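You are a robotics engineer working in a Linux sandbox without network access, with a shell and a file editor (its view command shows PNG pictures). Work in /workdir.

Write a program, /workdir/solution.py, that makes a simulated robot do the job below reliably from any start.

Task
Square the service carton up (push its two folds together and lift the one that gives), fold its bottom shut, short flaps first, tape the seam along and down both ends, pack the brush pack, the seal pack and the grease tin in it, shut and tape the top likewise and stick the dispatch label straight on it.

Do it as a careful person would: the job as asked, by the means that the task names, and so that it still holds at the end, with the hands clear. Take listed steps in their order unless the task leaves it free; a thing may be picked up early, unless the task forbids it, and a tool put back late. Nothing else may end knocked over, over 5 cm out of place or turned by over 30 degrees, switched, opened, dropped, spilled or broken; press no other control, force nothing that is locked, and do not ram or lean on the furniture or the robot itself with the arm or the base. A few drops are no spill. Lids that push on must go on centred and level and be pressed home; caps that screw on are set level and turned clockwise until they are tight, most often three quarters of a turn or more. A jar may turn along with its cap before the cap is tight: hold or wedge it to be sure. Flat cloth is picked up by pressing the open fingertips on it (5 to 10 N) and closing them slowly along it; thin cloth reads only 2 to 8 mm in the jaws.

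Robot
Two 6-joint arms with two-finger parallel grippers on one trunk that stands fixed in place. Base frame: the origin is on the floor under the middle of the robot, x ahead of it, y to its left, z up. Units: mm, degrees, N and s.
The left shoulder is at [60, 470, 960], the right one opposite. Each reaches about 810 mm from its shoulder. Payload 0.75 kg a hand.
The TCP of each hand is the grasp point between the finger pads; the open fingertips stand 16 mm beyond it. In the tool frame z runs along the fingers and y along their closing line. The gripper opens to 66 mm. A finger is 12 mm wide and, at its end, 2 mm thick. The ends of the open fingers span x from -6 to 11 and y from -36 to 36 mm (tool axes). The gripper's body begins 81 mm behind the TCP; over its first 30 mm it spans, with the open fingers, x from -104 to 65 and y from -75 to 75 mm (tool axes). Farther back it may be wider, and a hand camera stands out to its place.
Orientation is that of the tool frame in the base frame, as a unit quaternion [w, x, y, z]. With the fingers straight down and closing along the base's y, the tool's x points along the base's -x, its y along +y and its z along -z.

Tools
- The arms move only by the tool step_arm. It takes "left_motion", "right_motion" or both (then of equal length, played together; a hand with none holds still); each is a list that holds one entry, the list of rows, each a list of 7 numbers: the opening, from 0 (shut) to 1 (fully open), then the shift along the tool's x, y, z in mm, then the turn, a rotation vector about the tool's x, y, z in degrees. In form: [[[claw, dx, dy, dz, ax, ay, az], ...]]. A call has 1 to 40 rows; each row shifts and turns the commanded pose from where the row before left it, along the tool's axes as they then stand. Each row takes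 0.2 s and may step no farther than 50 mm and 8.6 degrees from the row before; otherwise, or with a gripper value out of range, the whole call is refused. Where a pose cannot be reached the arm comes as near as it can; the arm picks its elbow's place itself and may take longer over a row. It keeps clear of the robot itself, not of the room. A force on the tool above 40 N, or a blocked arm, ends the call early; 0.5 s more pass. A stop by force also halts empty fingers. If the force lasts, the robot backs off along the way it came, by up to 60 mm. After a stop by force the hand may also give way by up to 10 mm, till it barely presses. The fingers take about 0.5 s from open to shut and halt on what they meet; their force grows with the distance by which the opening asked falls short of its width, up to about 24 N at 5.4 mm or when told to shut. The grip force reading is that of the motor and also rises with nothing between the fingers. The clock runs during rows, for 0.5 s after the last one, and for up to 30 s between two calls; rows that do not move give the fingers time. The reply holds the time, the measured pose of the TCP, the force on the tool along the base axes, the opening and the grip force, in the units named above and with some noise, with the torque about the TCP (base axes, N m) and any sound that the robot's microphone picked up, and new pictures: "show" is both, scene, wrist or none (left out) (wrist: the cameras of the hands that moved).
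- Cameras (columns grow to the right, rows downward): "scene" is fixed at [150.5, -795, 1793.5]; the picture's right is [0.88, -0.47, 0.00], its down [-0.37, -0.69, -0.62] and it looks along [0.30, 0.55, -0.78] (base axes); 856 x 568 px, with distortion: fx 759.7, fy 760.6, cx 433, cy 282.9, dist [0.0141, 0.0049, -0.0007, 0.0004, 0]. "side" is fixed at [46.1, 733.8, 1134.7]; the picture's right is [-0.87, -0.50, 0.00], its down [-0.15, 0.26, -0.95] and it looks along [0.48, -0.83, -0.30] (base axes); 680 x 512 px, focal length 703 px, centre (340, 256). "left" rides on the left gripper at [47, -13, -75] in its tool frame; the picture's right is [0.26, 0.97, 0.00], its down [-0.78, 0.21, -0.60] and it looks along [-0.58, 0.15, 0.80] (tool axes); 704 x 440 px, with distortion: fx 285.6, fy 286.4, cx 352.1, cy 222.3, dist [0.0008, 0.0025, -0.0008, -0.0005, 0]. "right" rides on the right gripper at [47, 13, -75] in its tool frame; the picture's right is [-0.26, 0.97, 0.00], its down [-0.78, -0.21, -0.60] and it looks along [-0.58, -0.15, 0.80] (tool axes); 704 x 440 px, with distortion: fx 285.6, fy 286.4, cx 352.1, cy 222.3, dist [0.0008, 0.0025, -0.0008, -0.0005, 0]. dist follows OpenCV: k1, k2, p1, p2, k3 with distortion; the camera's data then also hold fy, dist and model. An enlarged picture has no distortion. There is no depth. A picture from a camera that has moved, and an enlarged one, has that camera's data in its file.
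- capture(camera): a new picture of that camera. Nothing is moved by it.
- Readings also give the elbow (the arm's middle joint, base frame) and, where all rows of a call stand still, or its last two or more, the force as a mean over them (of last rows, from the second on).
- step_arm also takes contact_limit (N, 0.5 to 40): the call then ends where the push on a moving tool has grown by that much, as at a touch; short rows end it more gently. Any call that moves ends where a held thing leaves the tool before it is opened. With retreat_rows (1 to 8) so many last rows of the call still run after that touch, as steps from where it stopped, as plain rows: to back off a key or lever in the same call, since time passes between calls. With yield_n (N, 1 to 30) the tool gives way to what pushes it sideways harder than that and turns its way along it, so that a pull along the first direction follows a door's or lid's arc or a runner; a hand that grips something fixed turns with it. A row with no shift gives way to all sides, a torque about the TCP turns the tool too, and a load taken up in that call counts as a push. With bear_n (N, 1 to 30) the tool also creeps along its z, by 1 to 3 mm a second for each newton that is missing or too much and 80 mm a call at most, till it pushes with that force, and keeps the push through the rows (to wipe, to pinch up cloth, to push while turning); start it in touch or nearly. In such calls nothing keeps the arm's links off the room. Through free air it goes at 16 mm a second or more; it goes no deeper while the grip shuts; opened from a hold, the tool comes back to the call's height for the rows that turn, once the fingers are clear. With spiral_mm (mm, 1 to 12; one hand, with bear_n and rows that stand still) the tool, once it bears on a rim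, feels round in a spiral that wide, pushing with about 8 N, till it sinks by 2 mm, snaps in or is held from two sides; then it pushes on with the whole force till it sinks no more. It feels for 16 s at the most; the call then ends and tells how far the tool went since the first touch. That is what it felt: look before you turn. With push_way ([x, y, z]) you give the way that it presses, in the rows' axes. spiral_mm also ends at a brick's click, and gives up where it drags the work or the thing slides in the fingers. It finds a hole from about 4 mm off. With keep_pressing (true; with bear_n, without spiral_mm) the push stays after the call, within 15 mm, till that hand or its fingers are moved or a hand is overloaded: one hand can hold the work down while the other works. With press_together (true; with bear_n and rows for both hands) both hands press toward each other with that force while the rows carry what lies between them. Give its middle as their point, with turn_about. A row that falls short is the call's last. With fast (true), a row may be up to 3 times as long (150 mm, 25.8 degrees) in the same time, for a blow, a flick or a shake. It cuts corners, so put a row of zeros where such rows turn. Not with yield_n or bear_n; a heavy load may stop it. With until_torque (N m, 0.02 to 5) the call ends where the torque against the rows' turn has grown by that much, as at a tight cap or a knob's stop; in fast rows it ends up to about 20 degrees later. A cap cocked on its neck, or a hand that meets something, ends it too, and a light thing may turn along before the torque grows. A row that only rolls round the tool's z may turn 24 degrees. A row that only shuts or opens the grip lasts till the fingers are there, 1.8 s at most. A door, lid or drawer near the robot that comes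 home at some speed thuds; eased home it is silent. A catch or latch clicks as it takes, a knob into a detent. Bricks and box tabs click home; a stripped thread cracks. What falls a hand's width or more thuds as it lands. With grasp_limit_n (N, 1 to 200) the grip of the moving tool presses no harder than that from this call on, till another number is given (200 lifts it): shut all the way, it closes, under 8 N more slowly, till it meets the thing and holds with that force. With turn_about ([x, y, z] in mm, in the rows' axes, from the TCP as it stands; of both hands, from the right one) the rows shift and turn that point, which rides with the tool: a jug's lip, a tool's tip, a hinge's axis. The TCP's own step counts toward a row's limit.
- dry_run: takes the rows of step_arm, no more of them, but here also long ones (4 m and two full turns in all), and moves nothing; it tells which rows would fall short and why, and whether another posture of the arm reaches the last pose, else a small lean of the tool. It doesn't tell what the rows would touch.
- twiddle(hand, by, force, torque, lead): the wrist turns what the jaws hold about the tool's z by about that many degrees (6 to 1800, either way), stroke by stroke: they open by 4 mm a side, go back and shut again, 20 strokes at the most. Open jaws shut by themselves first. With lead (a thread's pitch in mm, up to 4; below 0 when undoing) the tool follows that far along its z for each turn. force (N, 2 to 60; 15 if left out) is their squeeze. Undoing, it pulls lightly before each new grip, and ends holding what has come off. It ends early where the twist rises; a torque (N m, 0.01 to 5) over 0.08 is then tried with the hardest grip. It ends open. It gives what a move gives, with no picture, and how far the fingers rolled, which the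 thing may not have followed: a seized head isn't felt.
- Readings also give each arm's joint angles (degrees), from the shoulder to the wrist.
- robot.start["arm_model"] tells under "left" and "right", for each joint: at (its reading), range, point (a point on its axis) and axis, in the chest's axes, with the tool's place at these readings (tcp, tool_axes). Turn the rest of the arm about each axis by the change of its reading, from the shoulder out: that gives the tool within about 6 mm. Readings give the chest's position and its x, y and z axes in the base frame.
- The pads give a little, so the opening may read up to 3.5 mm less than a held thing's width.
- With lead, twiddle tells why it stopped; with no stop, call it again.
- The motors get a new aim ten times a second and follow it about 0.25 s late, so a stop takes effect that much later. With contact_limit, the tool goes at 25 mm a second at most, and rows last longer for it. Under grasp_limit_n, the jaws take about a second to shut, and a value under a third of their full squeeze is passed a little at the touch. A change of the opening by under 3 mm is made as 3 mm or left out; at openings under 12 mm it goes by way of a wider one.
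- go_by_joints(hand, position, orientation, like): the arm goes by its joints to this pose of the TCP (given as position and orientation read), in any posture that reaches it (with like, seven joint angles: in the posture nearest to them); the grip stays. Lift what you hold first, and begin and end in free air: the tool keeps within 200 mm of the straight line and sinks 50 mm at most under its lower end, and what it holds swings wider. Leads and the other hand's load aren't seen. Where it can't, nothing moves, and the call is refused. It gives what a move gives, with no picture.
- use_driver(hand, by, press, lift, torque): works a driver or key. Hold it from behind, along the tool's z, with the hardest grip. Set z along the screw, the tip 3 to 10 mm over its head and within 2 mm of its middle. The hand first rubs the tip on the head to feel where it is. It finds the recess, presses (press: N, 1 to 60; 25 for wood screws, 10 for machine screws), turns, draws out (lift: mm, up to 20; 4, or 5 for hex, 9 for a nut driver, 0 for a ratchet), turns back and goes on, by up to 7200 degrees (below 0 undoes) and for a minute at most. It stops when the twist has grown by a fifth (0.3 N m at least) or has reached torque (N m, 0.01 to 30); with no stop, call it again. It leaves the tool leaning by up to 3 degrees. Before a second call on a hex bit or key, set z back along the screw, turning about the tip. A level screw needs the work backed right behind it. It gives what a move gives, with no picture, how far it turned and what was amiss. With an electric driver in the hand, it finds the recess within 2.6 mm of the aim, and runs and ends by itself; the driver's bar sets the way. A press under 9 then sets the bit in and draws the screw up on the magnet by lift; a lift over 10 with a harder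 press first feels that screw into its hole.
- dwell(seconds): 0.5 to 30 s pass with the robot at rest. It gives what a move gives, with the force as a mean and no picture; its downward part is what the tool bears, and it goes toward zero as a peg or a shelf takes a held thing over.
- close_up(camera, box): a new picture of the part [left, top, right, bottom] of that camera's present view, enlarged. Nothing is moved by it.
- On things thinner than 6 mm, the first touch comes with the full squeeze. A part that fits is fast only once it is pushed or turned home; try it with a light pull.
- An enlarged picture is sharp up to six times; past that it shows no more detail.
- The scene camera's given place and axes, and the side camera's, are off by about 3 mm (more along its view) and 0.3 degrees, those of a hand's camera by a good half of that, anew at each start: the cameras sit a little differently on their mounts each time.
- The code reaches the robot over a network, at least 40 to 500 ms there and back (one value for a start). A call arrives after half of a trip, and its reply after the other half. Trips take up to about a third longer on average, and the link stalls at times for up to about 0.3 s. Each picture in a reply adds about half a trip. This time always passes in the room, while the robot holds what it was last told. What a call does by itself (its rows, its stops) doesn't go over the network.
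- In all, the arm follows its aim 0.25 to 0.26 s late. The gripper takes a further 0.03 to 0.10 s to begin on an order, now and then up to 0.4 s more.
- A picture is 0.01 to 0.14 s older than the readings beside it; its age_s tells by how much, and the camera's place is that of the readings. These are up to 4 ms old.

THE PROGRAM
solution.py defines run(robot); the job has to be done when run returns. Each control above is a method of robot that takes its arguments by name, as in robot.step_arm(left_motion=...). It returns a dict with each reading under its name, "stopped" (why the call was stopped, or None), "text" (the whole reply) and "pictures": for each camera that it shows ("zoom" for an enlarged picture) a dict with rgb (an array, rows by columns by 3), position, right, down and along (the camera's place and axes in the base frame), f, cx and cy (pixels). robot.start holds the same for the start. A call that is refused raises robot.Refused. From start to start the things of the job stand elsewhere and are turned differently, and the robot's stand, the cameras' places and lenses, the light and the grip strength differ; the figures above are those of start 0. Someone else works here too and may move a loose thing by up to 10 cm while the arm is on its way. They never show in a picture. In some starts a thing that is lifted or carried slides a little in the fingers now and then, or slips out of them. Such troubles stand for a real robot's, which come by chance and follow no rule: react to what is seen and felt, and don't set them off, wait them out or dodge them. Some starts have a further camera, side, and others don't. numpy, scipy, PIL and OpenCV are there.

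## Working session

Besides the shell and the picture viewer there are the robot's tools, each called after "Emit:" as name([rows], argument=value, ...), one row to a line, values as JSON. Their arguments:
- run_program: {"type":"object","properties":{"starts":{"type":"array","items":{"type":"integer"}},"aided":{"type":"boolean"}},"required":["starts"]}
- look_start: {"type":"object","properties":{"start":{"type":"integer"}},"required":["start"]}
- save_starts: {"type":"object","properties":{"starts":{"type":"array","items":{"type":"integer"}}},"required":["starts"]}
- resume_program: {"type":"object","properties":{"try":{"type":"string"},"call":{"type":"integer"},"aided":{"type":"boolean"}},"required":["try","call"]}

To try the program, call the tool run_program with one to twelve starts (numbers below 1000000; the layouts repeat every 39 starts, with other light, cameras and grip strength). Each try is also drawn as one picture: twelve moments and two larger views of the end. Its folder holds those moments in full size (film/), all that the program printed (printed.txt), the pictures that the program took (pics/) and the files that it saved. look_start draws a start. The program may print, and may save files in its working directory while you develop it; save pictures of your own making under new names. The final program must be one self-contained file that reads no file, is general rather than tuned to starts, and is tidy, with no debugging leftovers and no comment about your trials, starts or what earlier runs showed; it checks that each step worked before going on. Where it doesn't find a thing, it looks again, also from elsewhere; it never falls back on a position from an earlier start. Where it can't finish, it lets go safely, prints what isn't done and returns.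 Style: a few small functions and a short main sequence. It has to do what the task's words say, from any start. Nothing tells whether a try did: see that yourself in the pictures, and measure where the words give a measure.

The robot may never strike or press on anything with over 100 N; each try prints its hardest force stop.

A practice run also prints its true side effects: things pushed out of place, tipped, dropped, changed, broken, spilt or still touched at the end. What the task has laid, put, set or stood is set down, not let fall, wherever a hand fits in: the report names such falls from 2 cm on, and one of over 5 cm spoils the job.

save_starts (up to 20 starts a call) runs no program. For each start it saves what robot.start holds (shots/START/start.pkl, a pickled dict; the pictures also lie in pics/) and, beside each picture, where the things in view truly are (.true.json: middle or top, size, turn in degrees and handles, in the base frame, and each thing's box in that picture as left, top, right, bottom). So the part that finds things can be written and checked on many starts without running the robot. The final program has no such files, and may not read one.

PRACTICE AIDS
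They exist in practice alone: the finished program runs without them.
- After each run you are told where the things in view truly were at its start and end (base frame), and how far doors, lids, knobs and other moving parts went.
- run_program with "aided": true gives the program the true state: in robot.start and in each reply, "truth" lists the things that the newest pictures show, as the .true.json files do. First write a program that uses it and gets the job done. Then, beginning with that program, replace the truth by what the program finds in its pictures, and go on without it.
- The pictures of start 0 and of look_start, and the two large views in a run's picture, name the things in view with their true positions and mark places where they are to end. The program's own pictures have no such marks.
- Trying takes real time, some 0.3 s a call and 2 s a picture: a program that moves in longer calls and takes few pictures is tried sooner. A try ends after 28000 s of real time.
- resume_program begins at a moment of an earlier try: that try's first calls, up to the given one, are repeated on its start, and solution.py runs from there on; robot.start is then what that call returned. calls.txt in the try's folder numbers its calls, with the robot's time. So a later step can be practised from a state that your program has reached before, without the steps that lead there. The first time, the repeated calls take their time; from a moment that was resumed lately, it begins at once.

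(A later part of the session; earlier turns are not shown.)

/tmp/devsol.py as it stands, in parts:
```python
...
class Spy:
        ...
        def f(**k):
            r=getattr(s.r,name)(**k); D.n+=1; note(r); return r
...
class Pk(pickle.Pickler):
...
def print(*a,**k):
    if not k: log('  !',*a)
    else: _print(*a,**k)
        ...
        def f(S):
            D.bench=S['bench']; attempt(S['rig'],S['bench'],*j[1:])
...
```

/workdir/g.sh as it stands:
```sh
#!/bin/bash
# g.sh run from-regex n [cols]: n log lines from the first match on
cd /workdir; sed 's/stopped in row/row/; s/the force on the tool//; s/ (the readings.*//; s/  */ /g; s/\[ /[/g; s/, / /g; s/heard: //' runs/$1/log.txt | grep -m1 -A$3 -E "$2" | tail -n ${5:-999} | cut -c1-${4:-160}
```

View /tmp/m.png

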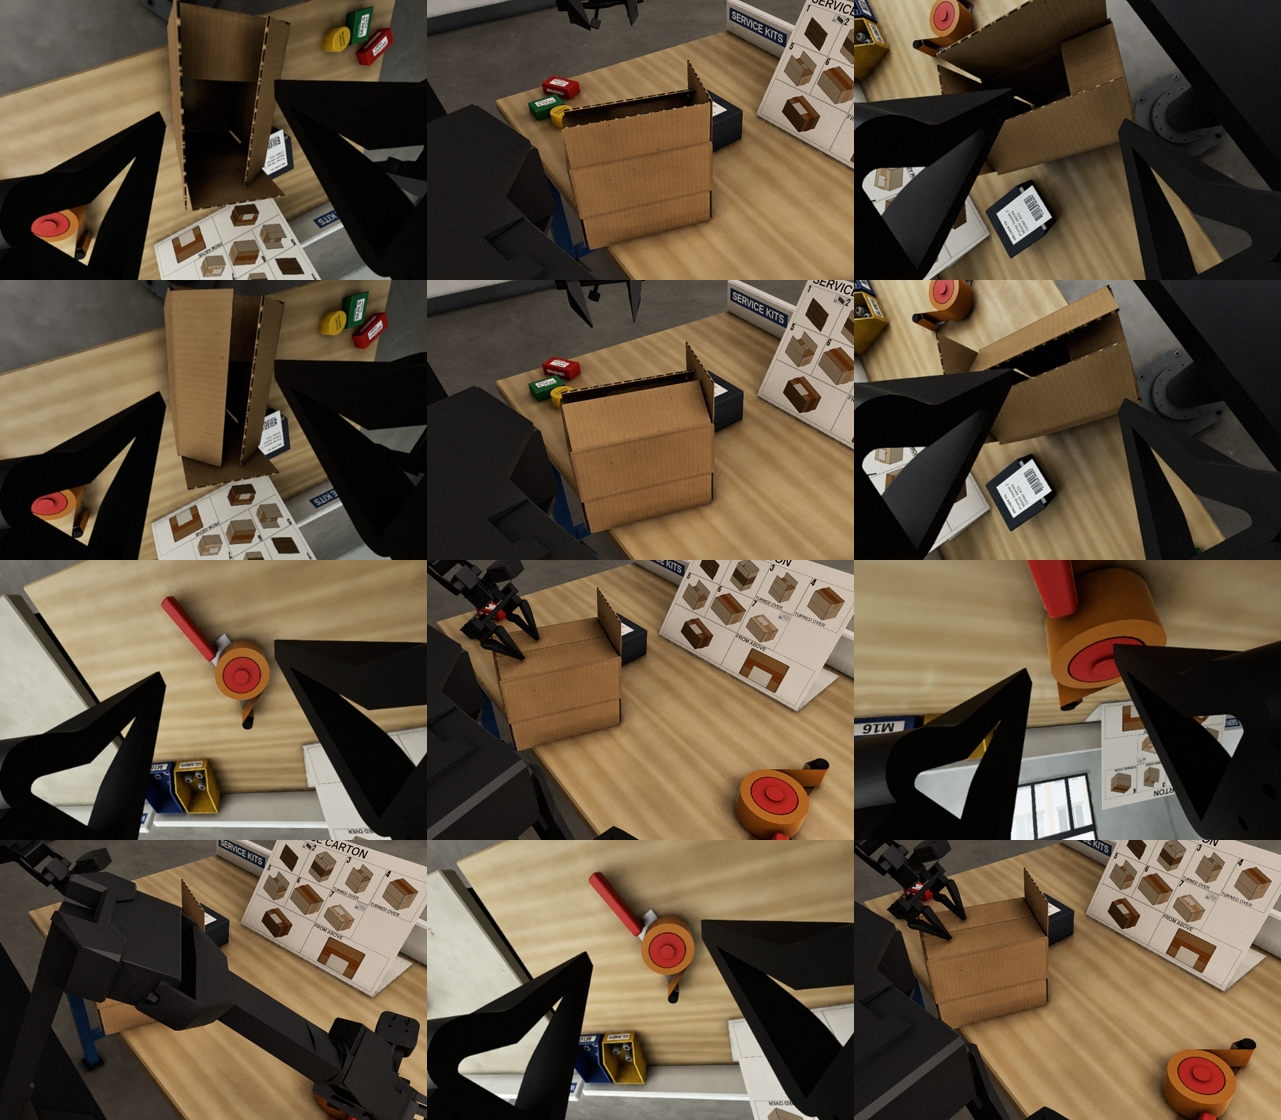

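```bash
cd /workdir && cat src/k_close.py src/g_carton.py
```

```text
# ---------------------------------------------------------------- folding

def fold_short(rig, box, flap):
    """Bend a short flap far past shut and hold it there, so that it stays nearly shut.

    The light carton slides away from any push that is not steep, so the finger's back first bears on the flap's edge."""
    crease, inward = box.crease(flap)

    def pose(h, z, upright=0, force=0):
        R = rot(np.cross(Z, inward) * 42 * (1 - upright)) @ tool(aim(bearing(box.l), 19 * upright), x=-box.l)
        return *tip(crease + h * inward + z * Z + 20 * box.l, R), -force * Z

    path = [(-18, 80), (-12, 71, 0, 3), (-6, 67, 0, 6), (0, 65, 0, 6), (15, 61, 0, 5), (30, 51, 0, 5), (42, 35, 0, 5),
            (46, 15, 0, 9), (45, 7, .5, 9), (44, 2, 1, 9), (41, -12, 1, 8), (34, -25, 1, 7)]
    path = [goal for goal in path if goal[0] > 75 * cs(box.flaps[flap])[1] - 40] or path[-5:]
    rig.right.opening = 0
    rig.hover(rig.right, *pose(path[0][0], path[0][1] + 25)[:2])
    rig.go(40, 25, right=[pose(*goal) for goal in path])
    rig.call("dwell", seconds=30)
    rig.go(70, touching=True, right=[pose(42, 0, 1), pose(42, 90, 1)])


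def fold_shorts(rig, bench):
    rig.park(rig.left)
    for flap in ("far", "near") * 3:
        if bench.box.flaps[flap] < 69:
            fold_short(rig, bench.box, flap)
            look_at_box(rig, bench, rig.right, **{flap: 75})
    if min(bench.box.flaps["far"], bench.box.flaps["near"]) < 66:
        raise Failed("the short flaps do not stay folded")


def wedge(box, z, force=0):
    """The open right hand between the edges of the short flaps."""
    return *tip(box.at(0, -38, z), tool(aim(bearing(box.l), 5), x=box.l)), -force * Z


def on_edge(box, flap, angle, force=0, up=0):
    """A hand that reaches in from the side and lies on a long flap's edge, so that it pushes steeply."""
    crease, inward = box.crease(flap)
    c, s = cs(angle)
    along = (65 if flap == "left" else 0) - (crease - box.at()) @ box.u
    place = crease + along * box.u + (75 * s + 16) * inward + (75 * c + 3 * s + 4 + up) * Z
    return *tip(place, tool(aim(bearing(inward), 72), x=-Z)), -force * Z


def crease_long(rig, box, flap):
    """Bend a long flap so far that it stays half shut.

    For the left flap, the right hand holds the short ones down; for the right flap, the left hand backs the carton."""
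    arm, start = rig.arms[flap], box.flaps[flap]

    def arc(*angles):
        rig.go(35, touching=True, **{flap: [on_edge(box, flap, a, 11) for a in np.linspace(*angles, 7)]})

    arm.opening = 40
    rig.hover(arm, *on_edge(box, flap, start, 0, 18)[:2])
    if flap == "left":
        rig.right.opening = 66
        rig.hover(rig.right, *wedge(box, 40)[:2])
        rig.go(35, right=[wedge(box, -5), wedge(box, -26, 8)])
    else:
        rig.left.opening = 66
        rig.hover(rig.left, *backing(box, 15)[:2])
        rig.go(35, left=backing(box))
    rig.go(35, **{flap: on_edge(box, flap, start)})
    arc(start, 42)
    if flap == "left":
        rig.go(60, touching=True, right=[(*wedge(box, -20), 40), wedge(box, 130)])
    arc(42, 83)
    rig.call("dwell", seconds=15)
    rig.go(60, touching=True, **{flap: [on_edge(box, flap, a) for a in (70, 57, 45)] + [on_edge(box, flap, 45, 0, 40)]})


def press_longs(rig, box):
    """Press both long flaps shut with the right hand, and hand them over to the left one."""
    def both(angle, force=0, up=0):
        c, s = cs(angle)
        return *tip(box.at(-72, 0, 52 * c + 3 + up), tool(-Z, x=box.u)), -force * Z, 2 * (73.5 - 52 * s) - 3

    rig.right.opening = 66
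    rig.hover(rig.right, *both(48, 0, 25)[:2])
    rig.go(30, right=[both(a, a / 5) for a in (48, 58, 68, 78, 90)])
    rig.left.opening = 66
    rig.hover(rig.left, *holding(box, z=15)[:2])
    rig.go(30, left=[holding(box), holding(box, force=20)])
    rig.go(80, right=[both(90), both(90, 0, 30)])
    rig.rise(rig.right)


def fold_longs(rig, bench):
    """Crease the long flaps over the short ones."""
    for flap in ("left", "right"):
        if bench.box.flaps[flap] < 36:
            recentre(rig, bench)
            crease_long(rig, bench.box, flap)
            if look_at_box(rig, bench, rig.left, rig.right, near=87, far=87, **{flap: 50}).flaps[flap] < 36:
                raise Failed(f"the {flap} flap does not stay folded")


# ---------------------------------------------------------------- the carton

ON_FLAPS, ON_BOTTOM = 177, 105      # height of the upper creases, with the lower flaps open or shut
FLAPS = "near", "left", "far", "right"


def carton_faces(shear, upper, lower):
    """Walls and flaps about the carton's middle: x along the seam, z along the tube. Flaps at None are left out."""
    side = az(shear) * 75
    corners = [110 * X + side, 110 * X - side, -110 * X - side, -110 * X + side]
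    faces = []
    for i, a in enumerate(corners):
        along, half = corners[(i + 1) % 4] - a, 51 if i % 2 else 47
        faces.append(sheet(a - half * Z, along, 2 * half * Z))
        for up, angle in ((Z, upper[i]), (-Z, lower[i])):
            if angle is not None:
                c, s = cs(angle)
                slit = unit(along) * (2 if i % 2 else 4)
                faces.append(sheet(a + half * up + slit, along - 2 * slit, 75 * (c * up + s * np.cross(unit(along), Z))))
    return np.array(faces)


class Box:
    """The upright carton. u runs along its seam toward the robot, l across it to the left, z up from the creases."""

    def __init__(self, pose, height, shear=90, flaps=(0, 0, 0, 0), views=()):
        self.pose, self.height, self.shear, self.flaps = V(*pose), height, shear, dict(zip(FLAPS, flaps))
        self.u, self.heading, self.views = az(pose[2]), pose[2], views
        self.l = np.cross(self.u, Z)
        self.roll, self.grip = (180, -34 * Z) if height == ON_FLAPS else (0, 34 * Z)      # see squeezing

    def at(self, u=0, l=0, z=0):
        return V(*self.pose[:2], TABLE + self.height + z) + u * self.u + l * self.l

    def crease(self, flap):
        """Middle of a flap's crease, and the level direction in which the flap shuts."""
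        side = rot(Z * self.shear) @ self.u
        return {"near": (self.at(108.5, 0, -4), np.cross(side, -Z)), "far": (self.at(-108.5, 0, -4), np.cross(side, Z)),
                "left": (self.at() - 73.5 * side, -self.l), "right": (self.at() + 73.5 * side, self.l)}[flap]

    def model(self, x):
        """x: place, heading, shear and the four flaps' angles."""
        covered = min(self.flaps["left"], self.flaps["right"]) > 60
        upper = [None if covered and i % 2 == 0 else a for i, a in enumerate(x[4:])]
        faces = carton_faces(x[3], upper, [0 if self.height == ON_FLAPS else None] * 4)
        return outlined(placed(faces + (self.height - 51) * Z, x))

    def shows(self, kind):
        """Whether a pack's colour shows on the carton's floor in the views that the carton was measured in."""
        like, P = top_view([v for v in self.views if v.name != "scene"], TABLE + kind.height, kind.likeness, self.at(), 140)
        inside = (np.abs((P - self.at()) @ np.stack([self.u, self.l], 1)) < (105, 70)).all(2)
        return 16 * like[inside].sum() > 400

    def taped(self):
        """Whether the tape's amber shows all along the seam in those views."""
        P = np.array([[self.at(u, l, 4) for l in (-10, -5, 5, 10)] for u in range(-90, 91, 15)])
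        warm = [np.median((colours(v, P) - v.wood) @ (X - Y), 1) for v in self.views]
        return (np.nan_to_num(warm).max(0) > .18).all()

    def bent(self, **flaps):
        return Box(self.pose, self.height, self.shear, {**self.flaps, **flaps}.values())

    def moved(self, pose):
        return Box(pose, self.height, self.shear, self.flaps.values())

    def room(self):
        return [(self.pose, [(232, 216, 0, 0, 180)])]

    def state(self):
        return V(*self.pose, self.shear, *self.flaps.values())


def lying(x):
    """Edges and faces of the open tube on its long wall; x: middle of that wall, its bearing, the walls' angle."""
    c, s = cs(x[3])
    faces = carton_faces(x[3], [0] * 4, [0] * 4) @ np.array([X, Z, -Y]) + V(75 * c, 0, 75 * s + 2)
    return outlined(placed(faces, x))


def search(views, model, guess, spread, good=.68):
    """Fit a model near the guess; if little of it is seen there, try all round."""
    best = fit_edges(views, model, guess, spread)
    for radius, count, turns in ((30, 3, (-16, 0, 16)), (80, 9, (0,))):
        if best[1] < good:
            shifts = [np.pad(radius * az(a) + turn * Z, (0, len(guess) - 3))
                      for a in np.linspace(0, 360, count, False) for turn in turns]
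            best = max([best] + [fit_edges(views, model, guess + s, spread) for s in shifts], key=lambda fit: fit[1])
    return best


def look_at_box(rig, bench, *arms, **bent):
    """Measure the upright carton anew; bent names flaps that should have come to a new angle, if all went well."""
    box, hoped, views = bench.box, bench.box.bent(**bent), []
    spread = 12, 12, 4, 4 if box.height == ON_FLAPS else .3, 8, 8, 8, 8
    for sides, enough in (((0,) if len(arms) > 1 else (-75, 0), .5), ((45, -40), .4)):
        views += views_of(rig, arms, box.at(0, 0, -20), 480, sides)
        x, share = search(views, hoped.model, hoped.state(), spread)
        change = (hoped.state() - box.state())[4:]
        for k in np.linspace(0, 1, int(np.ceil(np.abs(change).max() / 27)), False):      # they may have come only part way
            less = Box(x[:3], box.height, x[3], box.state()[4:] + k * change)
            x, share = max((x, share), fit_edges(views, less.model, less.state(), spread), key=lambda fit: fit[1])
        if share > enough:
            bench.box = Box(x[:3], box.height, x[3], x[4:], views)
            return bench.box
    raise Failed("the carton is not to be seen upright")
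```

```bash
cd /workdir && python3 - <<'EOF'
from PIL import Image
import glob
fs=[f for f in sorted(glob.glob('runs/114_start261/pics/*.png')) if 200<=int(f.split('/')[-1][:3])<=317]
print([f.split('/')[-1] for f in fs])
ims=[Image.open(f).convert('RGB').resize((320,210)) for f in fs][-20:]
W=Image.new('RGB',(320*4,210*((len(ims)+3)//4)))
for i,m in enumerate(ims): W.paste(m,(320*(i%4),210*(i//4)))
W.save('/tmp/m.png')
EOF
```

```text
['202_right.png', '204_zoom.png', '209_left.png', '227_right.png', '229_zoom.png', '233_left.png', '248_right.png', '251_right.png', '253_zoom.png', '266_right.png', '269_right.png', '271_zoom.png', '290_right.png', '292_zoom.png', '296_left.png']
```

View /tmp/m.png

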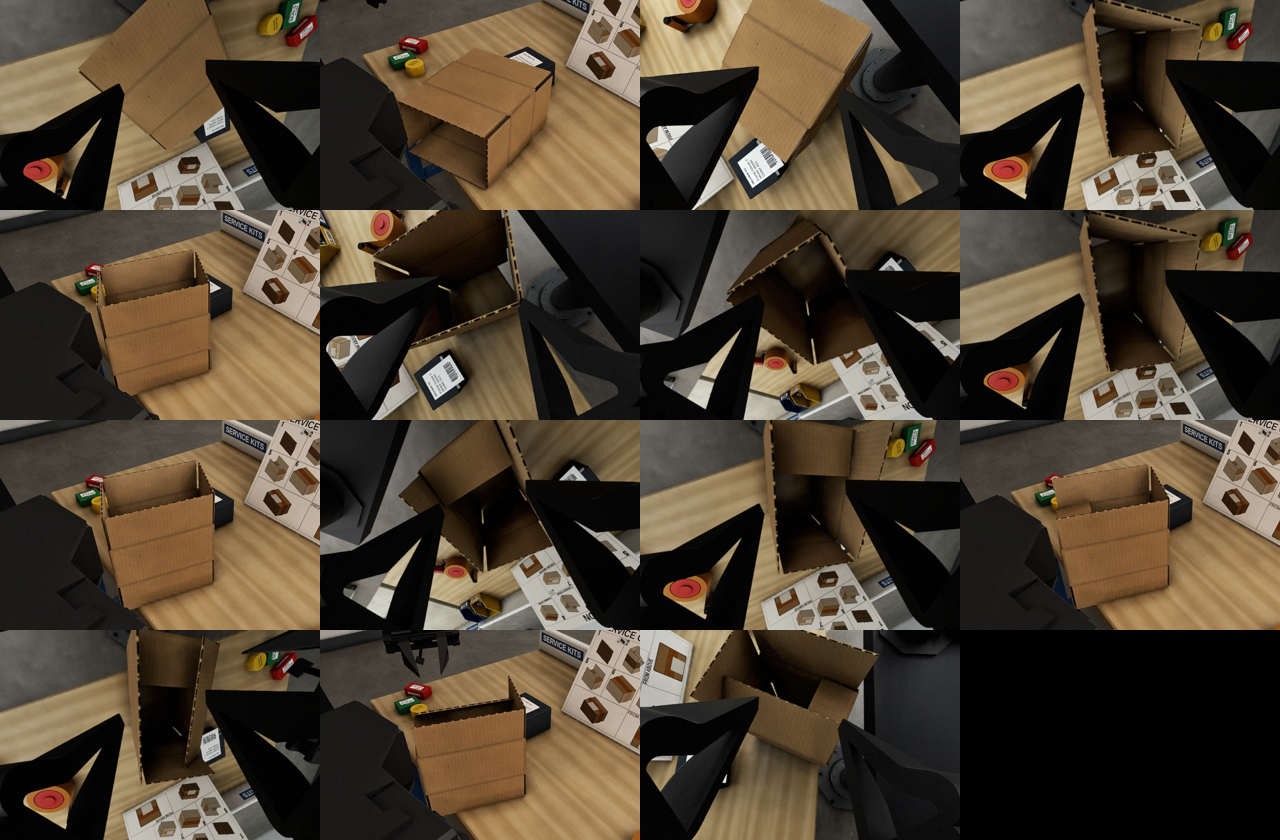

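```bash
cd /workdir && cat src/c_fit.py; grep -n "def views_of" -A22 src/f_survey.py; ./g.sh 116_start261 "=== stand done" 14 200
```

```text
# ---------------------------------------------------------------- fitting shapes to pictures

def colours(view, P):
    """Log colour that the view shows at the points P; nan outside the picture."""
    uv = np.float32(view.project(P)).reshape(-1, P.shape[-2], 2)
    found = [cv2.remap(view.log, part[..., 0], part[..., 1], cv2.INTER_LINEAR, borderValue=[np.nan] * 3)
             for part in np.array_split(uv, len(uv) // 30000 + 1)]
    return np.concatenate(found).reshape(P.shape)


def hidden(eye, P, faces):
    """Which of the points lie behind one of the parallelograms."""
    o, a, b = faces[:, 0], faces[:, 1] - faces[:, 0], faces[:, 3] - faces[:, 0]
    n = np.cross(a, b)
    d = eye - P
    far = np.linalg.norm(d, axis=1)[:, None]
    t = ((o * n).sum(1) - P @ n.T) / (d @ n.T + 1e-9)
    hit = P[:, None] + t[..., None] * d[:, None] - o
    nn = (n * n).sum(1)
    i, j = (np.cross(hit, b) * n).sum(2) / nn, (np.cross(a, hit) * n).sum(2) / nn
    return ((t * far > 6) & (t < 1) & (np.minimum(i, j) > .01) & (np.maximum(i, j) < .99)).any(1)


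def without_robot(view):
    """The view with its big dark patches, which are the robot's own, blanked out."""
    view, c = copy.copy(view), view.log - view.wood
    dark = np.uint8((c[..., 0] < -.75) & (c[..., 0] - c[..., 2] < -.3) | (c[..., 0] < -1.5))
    dark = cv2.morphologyEx(dark, cv2.MORPH_OPEN, np.ones((41, 41) if view.name == "scene" else (7, 7)))
    view.log = np.where(cv2.dilate(dark, np.ones((7, 7)))[..., None], np.float32("nan"), view.log)
    return view


def contrast(view, P, along, faces, reach):
    """How sharp an edge the view shows at each mm across lines through P; the way across; which points show at all."""
    along = along / np.linalg.norm(along, axis=1)[:, None]
    across = np.cross(along, P - view.p)
    across /= np.linalg.norm(across, axis=1)[:, None]
    grid = (P[:, None, None] + along[:, None, None] * V(-4, -2, 0, 2, 4)[:, None, None]
            + across[:, None, None] * np.arange(-reach - 1, reach + 2)[:, None])
    c = colours(view, grid).mean(1)
    step = c[:, 2:] - c[:, :-2]
    grey = step.mean(2, keepdims=True)
    g = (grey[..., 0] ** 2 + 4 * ((step - grey) ** 2).sum(2)) / .08 ** 2
    seen = ~hidden(view.p, P, faces) & np.isfinite(g[:, reach]) & ((P - view.p) @ view.R[:, 2] > 30)
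    profiles = np.float32(np.nan_to_num(g / (1 + g)))
    return profiles - cv2.blur(profiles, (15, 1)) * .7, across, seen


def fit_edges(views, model, x, spread, reach=36):
    """Parameters near x that lay the model's edges on edges in the views, and the share of them that is seen.

    model(x) gives its edges (n, 2, 3) and the faces (m, 4, 3) that may hide them."""
    x0, x, spread, rng = V(*x), V(*x), V(*spread), np.random.default_rng(0)
    ends = model(x)[0]
    cuts = [np.arange(4, norm(b - a) - 3, 8) / norm(b - a) for a, b in ends]
    which, part = np.repeat(np.arange(len(ends)), list(map(len, cuts))), np.concatenate(cuts)[:, None]

    def points(x):
        e = model(x)[0][which]
        return e[:, 0] * (1 - part) + e[:, 1] * part

    for width, blurs in ((1, (5, 4, 3, 3, 2, 2, 1.5, 1.5)), (.25, (1.5, 1.2, 1, 1, .7, .7))):
        P, (ends, faces) = points(x), model(x)
        moves = np.array([(points(x + d * .1) - P) * 10 for d in np.diag(spread)])
        found = [contrast(v, P, ends[which, 1] - ends[which, 0], faces, reach) for v in views]
        profiles = np.concatenate([profiles[seen] for profiles, _, seen in found])
        gains = np.float32(np.concatenate([(moves * across).sum(2)[:, seen] for _, across, seen in found], 1))
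        if len(profiles) < 20:
            return x, 0.0
        mean, cov, rows = 0 * x, np.eye(len(x)) * width ** 2, np.arange(len(profiles))
        for blur in blurs:
            soft = cv2.GaussianBlur(profiles, (0, 1), blur, borderType=cv2.BORDER_CONSTANT) * max(1, blur) ** .5
            tries = rng.multivariate_normal(mean, cov, 1200)
            at = np.clip(np.float32(tries) @ gains + reach + .5, 0, 2 * reach).astype(int)
            score = soft[rows, at].sum(1) - .5 * ((tries + (x - x0) / spread) ** 2).sum(1)
            best = tries[np.argsort(score)[-40:]]
            mean, cov = best.mean(0), np.cov(best.T) * 1.5 + np.eye(len(x)) * 1e-4
        x = x + mean * spread
    at = np.clip(mean @ gains + reach + .5, 0, 2 * reach).astype(int)
    return x, float((cv2.dilate(profiles, np.ones((1, 3)))[rows, at] > .15).mean())


def sheet(o, a, b):
    """Corners of the parallelogram that a and b span from o."""
    return np.array([o, o + a, o + a + b, o + b])


def outlined(faces):
    faces = np.array(faces)
    return np.stack([faces, np.roll(faces, -1, 1)], 2).reshape(-1, 2, 3), faces


36:def views_of(rig, arms, point, size, sides=(0,)):
37-    """Pictures of a place from these hands and from the fixed camera, which the right arm makes way for."""
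38-    for arm in arms:
39-        rig.rise(arm)
40-    views = [view_from_above(rig, rig.right, point, side) for side in sides if rig.right in arms]
41-    rig.park(rig.right)
42-    views += [rig.overview(point, size)]
43-    return views + [view_from_above(rig, rig.left, point, side) for side in sides if rig.left in arms]
44-
45-
46-def hand_points(p, R, width=0):
47-    """Points on the outside of a hand: fingers, rail, the two cameras and the motor."""
48-    w = width / 2
49-    parts = [((-6, 10), (w + 2,), (-16,)), ((-10, 13), (w + 9,), (0,)), ((-14, 16), (w + 16,), (15,)),
50-             ((-24, 25), (w + 30,), (50,)), ((-28, 25), (0, 40, 75), (65, 95)), ((-104, -65), (22,), (90, 130)),
51-             ((65,), (30,), (65, 90)), ((-25, 25), (25,), (150, 200))]
52-    points = [(x, s * y, -b) for part in parts for x, y, b in itertools.product(*part) for s in (1, -1)]
53-    return p + np.array(points) @ R.T
54-
55-
56-def distance(points, pose, blocks):
57-    """Least distance from the points to the blocks (length, width, x, y, height) of a thing at that pose."""
58-    own, b = (points - V(*pose[:2], TABLE)) @ rot(Z * pose[2]), np.array(blocks, float)
=== stand done call=194 t=583
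#196 fold_shorts:1387 L[127 725 1054] e[-4 1 -6] F[2 7 4] w65.8 c[432 -101 866] y168 t90 W. B.,.,.,. T.,.,.,.
#198 fold_short:1380 R[520 -174 1038] e[3 -1 -12] F[-8 -8 -2] w0.0 c[432 -101 866] y168 t90 W82 B0,0,0,-3 T0,.,1,0
#199 fold_short:1380 R[518 -171 1026] e[0 2 -4] F[4 3 4] w0.0 
#200 fold_short:1381 R[474 -170 901] e[-3 -3 -3] F[-10 -4 2] w0.0 c[436 -98 866] y163 t90 W87 B123,0,-2,-3 T0,.,0,1
#202 fold_short:1383 R[468 -168 1017] e[-1 -3 -2] F[0 -1 -5] w0.0 c[440 -99 866] y163 t90 W87 B75,0,-2,-3 T0,.,0,1
 > search [410. -175. 162. 89. 1. -11. 69. -2.] share 0.75 true [414. -171.5 163. ] c[440 -99 866] y163 t90 W. B.,.,.,. T.,.,.,. 
#213 fold_short:1380 R[310 -119 1038] e[4 1 -12] F[-10 -7 -3] w0.0 c[440 -99 866] y163 t90 W87 B75,0,-2,-3 T.,0,0,1
#214 fold_short:1380 R[308 -120 1022] e[1 -1 -8] F[9 6 3] w0.0 
#216 fold_short:1381 R[344 -139 905] e[0 -1 1] F[3 1 6] w0.0 c[433 -93 869] y164 t90 W87 B75,127,-1,-4 T.,0,1,1
#218 fold_short:1383 R[352 -142 1021] e[0 -1 2] F[-1 0 -5] w0.0 c[426 -86 866] y166 t90 W87 B75,80,-1,-4 T.,0,1,1
 > search [403. -164. 166. 88. 73. -11. 70. -4.] share 0.73 true [405. -160. 166.] c[426 -86 866] y166 t90 W. B.,.,.,. T.,.,.,. 
=== shorts done call=227 t=753
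 > site_score 10 
#229 crease_long:1420 L[365 -60 1030] e[4 3 -20] F[-6 7 0] w39.7 c[426 -86 866] y166 t90 W87 B75,80,-1,-4 T.,0,1,1
```

```bash
cd /workdir && cat src/b_cam.py; sed -n 80,140p dev/dbg.py | cut -c1-260; ls dev; ls -d runs/*/ | wc -l; ls runs/*/views.pkl | wc -l
```

```text
# ---------------------------------------------------------------- cameras

class View:
    """A picture with its camera; q holds the joint readings if it rides on a hand."""

    def __init__(self, name, pic, q=None):
        self.name, self.q, self.rgb = name, q, np.ascontiguousarray(pic["rgb"])
        self.K = np.array([[pic["f"], 0, pic["cx"]], [0, pic.get("fy", pic["f"]), pic["cy"]], [0, 0, 1]])
        self.dist = V(*pic.get("dist", [0] * 5))
        self.given = V(*pic["position"]), np.stack([pic["right"], pic["down"], pic["along"]], 1)
        self.p, self.R = self.given
        self.log = np.log(cv2.GaussianBlur(np.float32(self.rgb), (0, 0), .7) + 12)

    def correct(self, errors):
        """errors[name]: turn (3) and shift (3) of the camera on its mount, then the arm's errors."""
        (p, R), e = self.given, errors[self.name]
        p, R = p + R @ e[3:6], R @ rot(e[:3])
        self.p, self.R = (p, R) if self.q is None else shifted(self.name, self.q, e[6:], p, R)
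        self.wood = errors.get(self.name + " wood")
        return self

    def project(self, P):
        d = (P - self.p) @ self.R
        z = np.maximum(d[..., 2], 1)
        x, y = np.clip(d[..., 0] / z, -3, 3), np.clip(d[..., 1] / z, -3, 3)
        k1, k2, p1, p2, k3 = self.dist
        r = np.minimum(x * x + y * y, 2.5)
        s = 1 + r * (k1 + r * (k2 + r * k3))
        x, y = x * s + 2 * p1 * x * y + p2 * (r + 2 * x * x), y * s + p1 * (r + 2 * y * y) + 2 * p2 * x * y
        return np.stack([x * self.K[0, 0] + self.K[0, 2], y * self.K[1, 1] + self.K[1, 2]], -1)

    def rays(self, uv):
        """Directions of pixels in the camera's own axes."""
        n = cv2.undistortPoints(np.float64(uv).reshape(-1, 1, 2), self.K, self.dist).reshape(-1, 2)
        return np.c_[n, np.ones(len(n))]

    def on_plane(self, uv, z):
        d = self.rays(uv) @ self.R.T
        return self.p + d * (z - self.p[2]) / d[:, 2:]


def match_features(views):
    """Rows (view i, view j, ray in i, ray in j) of points that two views share."""
    sift, found, rows = cv2.SIFT_create(1200, contrastThreshold=.02), [], []
    for v in views:
        grey = cv2.cvtColor(v.rgb, cv2.COLOR_RGB2GRAY)
        lit = cv2.blur(grey, (9, 9)) > .33 * np.percentile(grey, 85)
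        points, d = sift.detectAndCompute(grey, lit.astype(np.uint8))
        found.append((v.rays([k.pt for k in points]), np.sqrt(d / d.sum(1, keepdims=True))))
    for i, j in itertools.combinations(range(len(views)), 2):
        pairs = cv2.BFMatcher().knnMatch(found[i][1], found[j][1], 2)
        m = np.array([(a.queryIdx, a.trainIdx) for a, b in pairs if a.distance < .72 * b.distance])
        if len(m) < 15 or norm(views[i].p - views[j].p) < 40:
            continue
        a, b = found[i][0][m[:, 0]], found[j][0][m[:, 1]]
        good = cv2.findEssentialMat(a[:, :2], b[:, :2], np.eye(3), cv2.RANSAC, .999, .003)[1]
        good = np.flatnonzero(good) if good is not None else []
        if len(good) >= 15:
            rows += [(i, j, *a[k], *b[k]) for k in good[::len(good) // 30 + 1]]
    return np.array(rows)


def calibrate(views):
    """Joint offsets and camera mount errors that make the rays to shared points meet."""
    m = match_features(views)
    if len(m) < 300:
        raise Failed("the cameras see too little to calibrate the arms")
    i, j = m[:, :2].T.astype(int)
    hand = [.12] * 3 + [1.2] * 3 + [1, .7, .7, 2.5, 2.5, 2.5] + [5, 2, 2]
    spread = V(*hand, *hand, *[.25] * 3, 2.5, 2.5, 5)

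    def errors(x):
        return dict(zip(("left", "right", "scene"), np.split(x * spread, [15, 30])))

    def residual(x, scale):
        e = errors(x)
        p, R = map(np.array, zip(*[(v.correct(e).p, v.R) for v in views]))
        a, b = np.einsum("nij,nj->ni", R[i], m[:, 2:5]), np.einsum("nij,nj->ni", R[j], m[:, 5:])
        na, nb = np.cross(p[i] - p[j], a), np.cross(p[i] - p[j], b)
        r = 286 * (na * b).sum(1) / np.sqrt((na * na + nb * nb).sum(1)) / scale
        return np.r_[np.sign(r) * np.sqrt(np.log1p(r * r)) * .7, x]

    x = np.zeros(len(spread))
    for scale in (8, 2, .6):
        x = least_squares(residual, x, args=(scale,), max_nfev=15).x
    return errors(x)


        if type(o) is not dict: return o
        o={k:un(v) for k,v in o.items()}
        if '__c' not in o: return o
        c=globals()[o.pop('__c')]; x=c.__new__(c); x.__dict__.update(o)
        if c is View: x.log=np.log(cv2.GaussianBlur(np.float32(x.rgb),(0,0),.7)+12)
        return x
    S=un(U(open(path,'rb')).load()); r=S['rig']; r.left,r.right=r.arms['left'],r.arms['right']; D.n=S['n']; D.seen.update({k:v for k,v in S['seen'].items() if k not in D.seen}); D.rig=r
    if S['bench'].gun_home is None: S['bench'].gun_home=S['bench'].at[GUN]
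    return S
def truebox():
    T=D.seen
    if 'back wall' not in T or 'carton' not in T: return V(0,0,0)
    c=(V(*T['carton']['centre'])+T['back wall']['centre'])/2
    return V(c[0],c[1],wrap(T['carton']['yaw']-165,180)+165)
def spy(name,fmt):
    o,n=(globals(),name) if '.' not in name else (globals()[name.split('.')[0]],name.split('.')[1])
    f=o[n] if type(o) is dict else getattr(o,n)
    def g(*a,**k):
        t=time.time()
        try: r=f(*a,**k)
        finally: pass
        m=fmt(r,*a)
        if m: log('  >',name,m,f'({time.time()-t:.0f}s)' if time.time()-t>8 else '')
        return r
    o.__setitem__(n,g) if type(o) is dict else setattr(o,n,g)
def tr(k):
    t=D.seen.get({'tape gun':'red tape gun'}.get(k.name,k.name))
    if k is FLAT and 'carton' in D.seen: t=D.seen['carton']; return V(*(V(*t['centre'])+75*az(t['yaw']))[:2],t['yaw'])
    return V(*t['centre'][:2],t['yaw']) if t else None
spy('Bench.locate',lambda r,b,rig,k,*a:f'{k.name} {r} true {tr(k)}')
spy('search',lambda r,*a:f'{r[0].round()} share {r[1]:.2f} true {truebox()} {cstate()}')
spy('squaring_plan',lambda r,rig,b:f'{b.at[FLAT]} -> {r[0]} {r[1]}')
spy('choose_site',lambda r,rig,b,h,*a:f'{r} score {site_score(rig,b,Box(r,h)):.0f}')
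spy('lay_tape',lambda r,rig,*a:f"{r} "+rig.heard.replace('heard: ','|').replace('rip, ','r').replace('rip','r'))
spy('take_gun',lambda r,rig,*a:f"grip {rig.reply['right_grasp_force']} q{rig.right.taken_at.round()}")
spy('site_score',lambda r,*a:f'{r:.0f}' if 'recentre' in where() else '')
spy('push_folds',lambda r,rig,b,f:f'{f.length:.0f} {V(*r)}')
spy('Kind.find',lambda r,k,*a:f'{k.name} {r} true {tr(k)}' if 'confirm' in str([f.name for f in traceback.extract_stack()]) or k is STUCK else '')
Bench.gun_in_use=False
spy('Rig.grip',lambda r,s,a,w,*f:f'{a.side[0]} {a.width:.1f} {s.reply[a.side+"_grasp_force"]}' if w==0 else '')
spy('Box.taped',lambda r,b:f'{r}')
def _sight(r,s):
    A=s.rig.right; G=A.R@s.hold.T; P=A.p+G@(ROLLER-s.grip)-s.box.at(); t=D.truth.get('red tape gun'); o=''
    if t and 'handles' in t:
        B=Box(truebox(),s.box.height); c=V(*t['centre']); h=V(*t['handles'][0]); g=np.degrees(np.arctan2((h-c)@B.u,(h-c)[2]))-11.2; c_,s_=cs(g); c-=B.at()
        o=f"true{V(c@B.u-141.5*s_+50.5*c_,c@B.l+141.5/88*((c+B.at()-h)@B.l),c[2]-141.5*c_-50.5*s_).round().astype(int)} t{t['tilt']:.0f} g{g:.0f} dbox{s.box.pose-B.pose}"
    return f"roller{V(P@s.box.u,P@s.box.l,P[2]).round().astype(int)} {o} turn{rotvec(s.hold@HOLD.T)} slid{GRIP-s.grip} shares {V(*D.shares[-4:])*100}"
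spy('Pass.sight',_sight)
_fe=fit_edges; D.shares=[]
def fit_edges(*a,**k):
    r=_fe(*a,**k); D.shares.append(r[1]); return r
_tv=top_view
def top_view(*a):
    D.tv=_tv(*a); return D.tv
spy('Box.shows',lambda r,b,k:f'{k.name} {r} {16*D.tv[0].sum():.0f}')
_print=print
def print(*a,**k):
    if not k: log('  !',*a)
    else: _print(*a,**k)
def stages(robot,L):
    cfg=eval(open('/workdir/cfg.txt').read()); S={}; names=[n for n,_ in L]; i=0
alllay.py
ba.py
c1.py
caltest.py
camerr.py
dbg.py
dry.py
e1.py
e10.py
e11.py
e12.py
e13.py
e2.py
e3.py
e4.py
e5.py
e6.py
e7.py
e8.py
e9.py
ed.py
fake.py
g0.py
g1.py
g2.py
g3.py
h0.py
id.py
id2.py
id3.py
id4.py
l1.py
l2.py
l3.py
lay.pkl
lay.py
lib0.py
main.py
maps.py
mock.py
off.py
s1.py
sightstat.py
sites.pkl
slide.py
split.py
t1.py
t10.py
t11.py
t2.py
t3.py
t4.py
t5.py
t6.py
t7.py
t8.py
t9.py
t_flap.py
t_flap2.py
t_flap3.py
t_gun.py
t_ik.py
t_sight.py
t_turn.py
tapestat.py
vis.py
x1.py
197
98
```

```bash
cd /workdir && sed -n 1,35p src/f_survey.py; sed -n 56,134p src/f_survey.py; ls runs/114_start261/pics/*.png | head -30 | xargs -n1 basename | tr '\n' ' '; cat runs/114_start261/pics/248_right.json; cat dev/off.py | head -30 | cut -c1-220
```

```text
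LOOKS = {   # camera place, point of the table that it looks at, roll
    "left": [((330, 330, 1110), (480, 260), 0), ((370, 200, 1100), (440, 100), 70), ((260, 120, 1040), (720, -100), 80),
             ((350, 60, 1090), (560, -120), 0), ((300, 20, 1120), (380, -80), -60), ((400, 130, 1060), (680, -60), -80),
             ((250, 230, 1090), (640, 20), -30), ((330, 200, 1030), (560, 60), 20)],
    "right": [((330, -560, 1110), (500, -560), 0), ((400, -420, 1100), (460, -400), -70),
              ((260, -330, 1040), (720, -150), -80), ((380, -150, 1090), (560, -50), 0), ((300, -80, 1120), (380, -50), 60),
              ((400, -260, 1060), (680, -100), 80), ((250, -400, 1090), (640, -200), 30), ((330, -220, 1030), (560, -120), -20)]}


def look_around(rig, shift):
    """Pictures of the whole table from both hands, which also serve to calibrate the arms."""
    rig.park(rig.left, rig.right)
    views = [rig.overview()]
    for side, arm in rig.arms.items():
        for place, target, roll in LOOKS[side]:
            rig.swing(arm, arm.solve(*eye(V(*place) - shift * X, V(*target, TABLE), roll + shift / 2)))
            views.append(rig.view(arm))
        rig.park(arm)
    errors = calibrate(views)
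    for name in list(errors):
        errors[name + " wood"] = wood_tone([v.correct(errors) for v in views if v.name == name])
    rig.set_errors(errors)
    return [v.correct(rig.errors) for v in views]


def view_from_above(rig, arm, point, side=0):
    """A picture of a place from a hand that stays raised beside it; side turns the stand about the place."""
    out, height = unit((SHOULDER[arm.side] - point) * V(1, 1, 0)), max(1120, point[2] + 260)
    stands = (eye(V(*(point + back * rot(Z * side * k) @ out)[:2], height), point, roll)
              for k in (1, .7, .4, 0) for back in (*range(130, 500, 20), 60, 1) for roll in (0, 40, -40, 80, -80))
    arm.opening = 66
    rig.swing(arm, next((arm.solve(*pose) for pose in stands if arm.reaches(*pose, False, 8)), arm.q))
    return rig.view(arm)


def distance(points, pose, blocks):
    """Least distance from the points to the blocks (length, width, x, y, height) of a thing at that pose."""
    own, b = (points - V(*pose[:2], TABLE)) @ rot(Z * pose[2]), np.array(blocks, float)
    out = np.dstack([np.abs(own[:, None, :2] - b[:, 2:4]) - b[:, :2] / 2, own[:, None, 2] - b[:, 4]])
    return (np.linalg.norm(np.maximum(out, 0), axis=2) + np.minimum(out.max(2), 0)).min()


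def slab_gap(points):
    return distance(points, (0, 0, 0), [(360, 1300, 0, 0, 93)])


def patch(pose, length, width, z=5):
    """Points that cover an oblong on the table."""
    grid = itertools.product(np.linspace(-.5, .5, int(length / 25) + 2), np.linspace(-.5, .5, int(width / 25) + 2))
    return placed(np.array([(length * i, width * j, z) for i, j in grid]), pose)


def seek(kind, views, point, span):
    """Find a thing near a point; a pack may be hidden by the carton in all views but one."""
    singles = [[v] for v in views[::-1] if v.name != "scene" and kind in PACKS]
    poses = (kind.find(some, point[:2] - span, point[:2] + span) for some in (views, *singles))
    return next((pose for pose in poses if pose is not None), None)


class Bench:
    """Where the things lie on the table. The carton is first among them, then a lying tube, then an upright box."""

    REGIONS = {GUN: ((250, -900), (750, -330)), LEAFLET: ((570, -450), (900, 0)), FLAT: ((220, -550), (750, 0))}

    def __init__(self, views):
        (self.edge, self.end), self.at = table_corner(views), {}
        self.tube = self.box = self.second_turn = None
        for kind in (GUN, LEAFLET, FLAT, LABEL, *PACKS):
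            self.at[kind] = kind.find(views, *self.REGIONS.get(kind, ((200, -300), (750, 500))))
            if self.at[kind] is None:
                raise Failed(f"the {kind.name} is not to be seen")
        self.gun_home, self.gun_in_use = self.at[GUN], False

    def locate(self, rig, kind, *arms):
        """Look at a thing again, since it may have been moved; if it does not show, look from other sides too."""
        point, views = V(*self.at[kind][:2], TABLE + kind.height), []
        for side, span in ((0, 125), (50, 200), (-50, 350)):
            helpers = [arm for arm in rig.arms.values() if arm not in arms and side and kind in PACKS]
            views += views_of(rig, (*arms, *helpers), point, 2 * span + 250, (side,))
            rig.park(*helpers)
            pose = seek(kind, views, point, span)
            if pose is not None:
                self.at[kind] = pose
                return pose
        raise Failed(f"the {kind.name} is not to be seen")

    def confirm(self, rig, kind, arm):
        """With the hand just before a thing, make sure that it has not been moved while the arm was on its way."""
        was, pose, opening = self.at[kind][:2], (arm.p, arm.R, arm.q[4] < 0), arm.opening
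        now = seek(kind, [rig.view(arm), rig.overview(V(*was, TABLE), 550)], was, 125)
        if now is None or norm(now[:2] - was) > 15:
            if norm(self.locate(rig, kind, arm)[:2] - was) > 9:
                raise Failed(f"the {kind.name} has been moved")
            arm.opening = opening
            rig.hover(arm, *pose)

    def gap(self, points, kinds=(GUN, LEAFLET, LABEL)):
        """Least distance from the points to these things and to the robot's own slab."""
        return min([slab_gap(points)] + [distance(points, self.at[k], k.blocks) for k in kinds if k in self.at])

    def in_the_way(self, points, margin):
        return {k for k in PACKS if k in self.at and distance(points, self.at[k], k.blocks) < margin}


def survey(rig):
    """Find everything; if something does not show, look again from other places."""
    for shift in (0, 30):
        try:
            return Bench(look_around(rig, shift))
        except Failed as trouble:
            print(f"{trouble}; looking again")
    return Bench(look_around(rig, 60))


000_left.png 000_right.png 000_scene.png 000_side.png 001_scene.png 008_scene.png 012_left.png 016_left.png 020_left.png 024_left.png 028_left.png 032_left.png 036_left.png 040_left.png 047_right.png 050_right.png 054_right.png 058_right.png 062_right.png 066_right.png 069_right.png 073_right.png 080_right.png 084_zoom.png 089_left.png 092_zoom.png 095_left.png 102_left.png 103_zoom.png 116_zoom.png {"position": [294.8, -89.5, 1158.8], "right": [0.8124, 0.583, -0.0028], "down": [0.4735, -0.657, 0.5866], "along": [0.3402, -0.4779, -0.8098], "f": 285.6, "cx": 352.1, "cy": 222.3, "fy": 286.4, "dist": [0.0008, 0.0025, -0.0008, -0.0005, 0], "model": "radial", "age_s": 0.028}import pickle,sys,time,glob
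for f in sorted(glob.glob('/workdir/src/[a-z]_*.py')): exec(open(f).read())
np.set_printoptions(precision=1,suppress=True,linewidth=200)
def draw(v,model,x,col=(0,255,0),im=None,s=1):
    if im is None: im=cv2.resize((255*(v.rgb[...,::-1]/255.)**.75).astype(np.uint8),None,fx=s,fy=s)
    E,F=model(x)
    for a,b in E:
        P=a+(b-a)*np.linspace(0,1,int(norm(b-a)/6)+2)[:,None]; P=P[~hidden(v.p,P,F)&((P-v.p)@v.R[:,2]>30)]
        for u in v.project(P)*s+(s-1)/2: cv2.circle(im,(int(round(u[0])),int(round(u[1]))),1,col,-1)
    return im
def montage(ims,cols,w,out='/tmp/m.png'):
    h=max(int(i.shape[0]*w/i.shape[1]) for i in ims); o=np.zeros((h*((len(ims)+cols-1)//cols),w*cols,3),np.uint8)
    for k,i in enumerate(ims):
        hh=int(i.shape[0]*w/i.shape[1]); o[k//cols*h:k//cols*h+hh,k%cols*w:k%cols*w+w]=cv2.resize(i,(w,hh),interpolation=cv2.INTER_AREA)
    cv2.imwrite(out,o)
def loadrun(d):
    L,seen,err=pickle.load(open(d+'/views.pkl','rb')); out=[]
    for k in L:
        p,R=k['given']; K=k['K']
        v=View(k['name'],dict(rgb=cv2.imdecode(k['jpg'],1)[...,::-1],f=K[0,0],fy=K[1,1],cx=K[0,2],cy=K[1,2],dist=k['dist'],position=p,right=R[:,0],down=R[:,1],along=R[:,2]),k['q']).correct(err)
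        v.tag,v.n,v.truth,v.seen=k['tag'],k['n'],k['truth'],k['seen']; out.append(v)
    if 'left wood' not in err:
        for n in list(err): err[n+' wood']=wood_tone([v for v in out if v.name==n])
        [v.correct(err) for v in out]
    return out,seen,err
def show(v): return (255*(v.rgb[...,::-1]/255.)**.75).astype(np.uint8)
```

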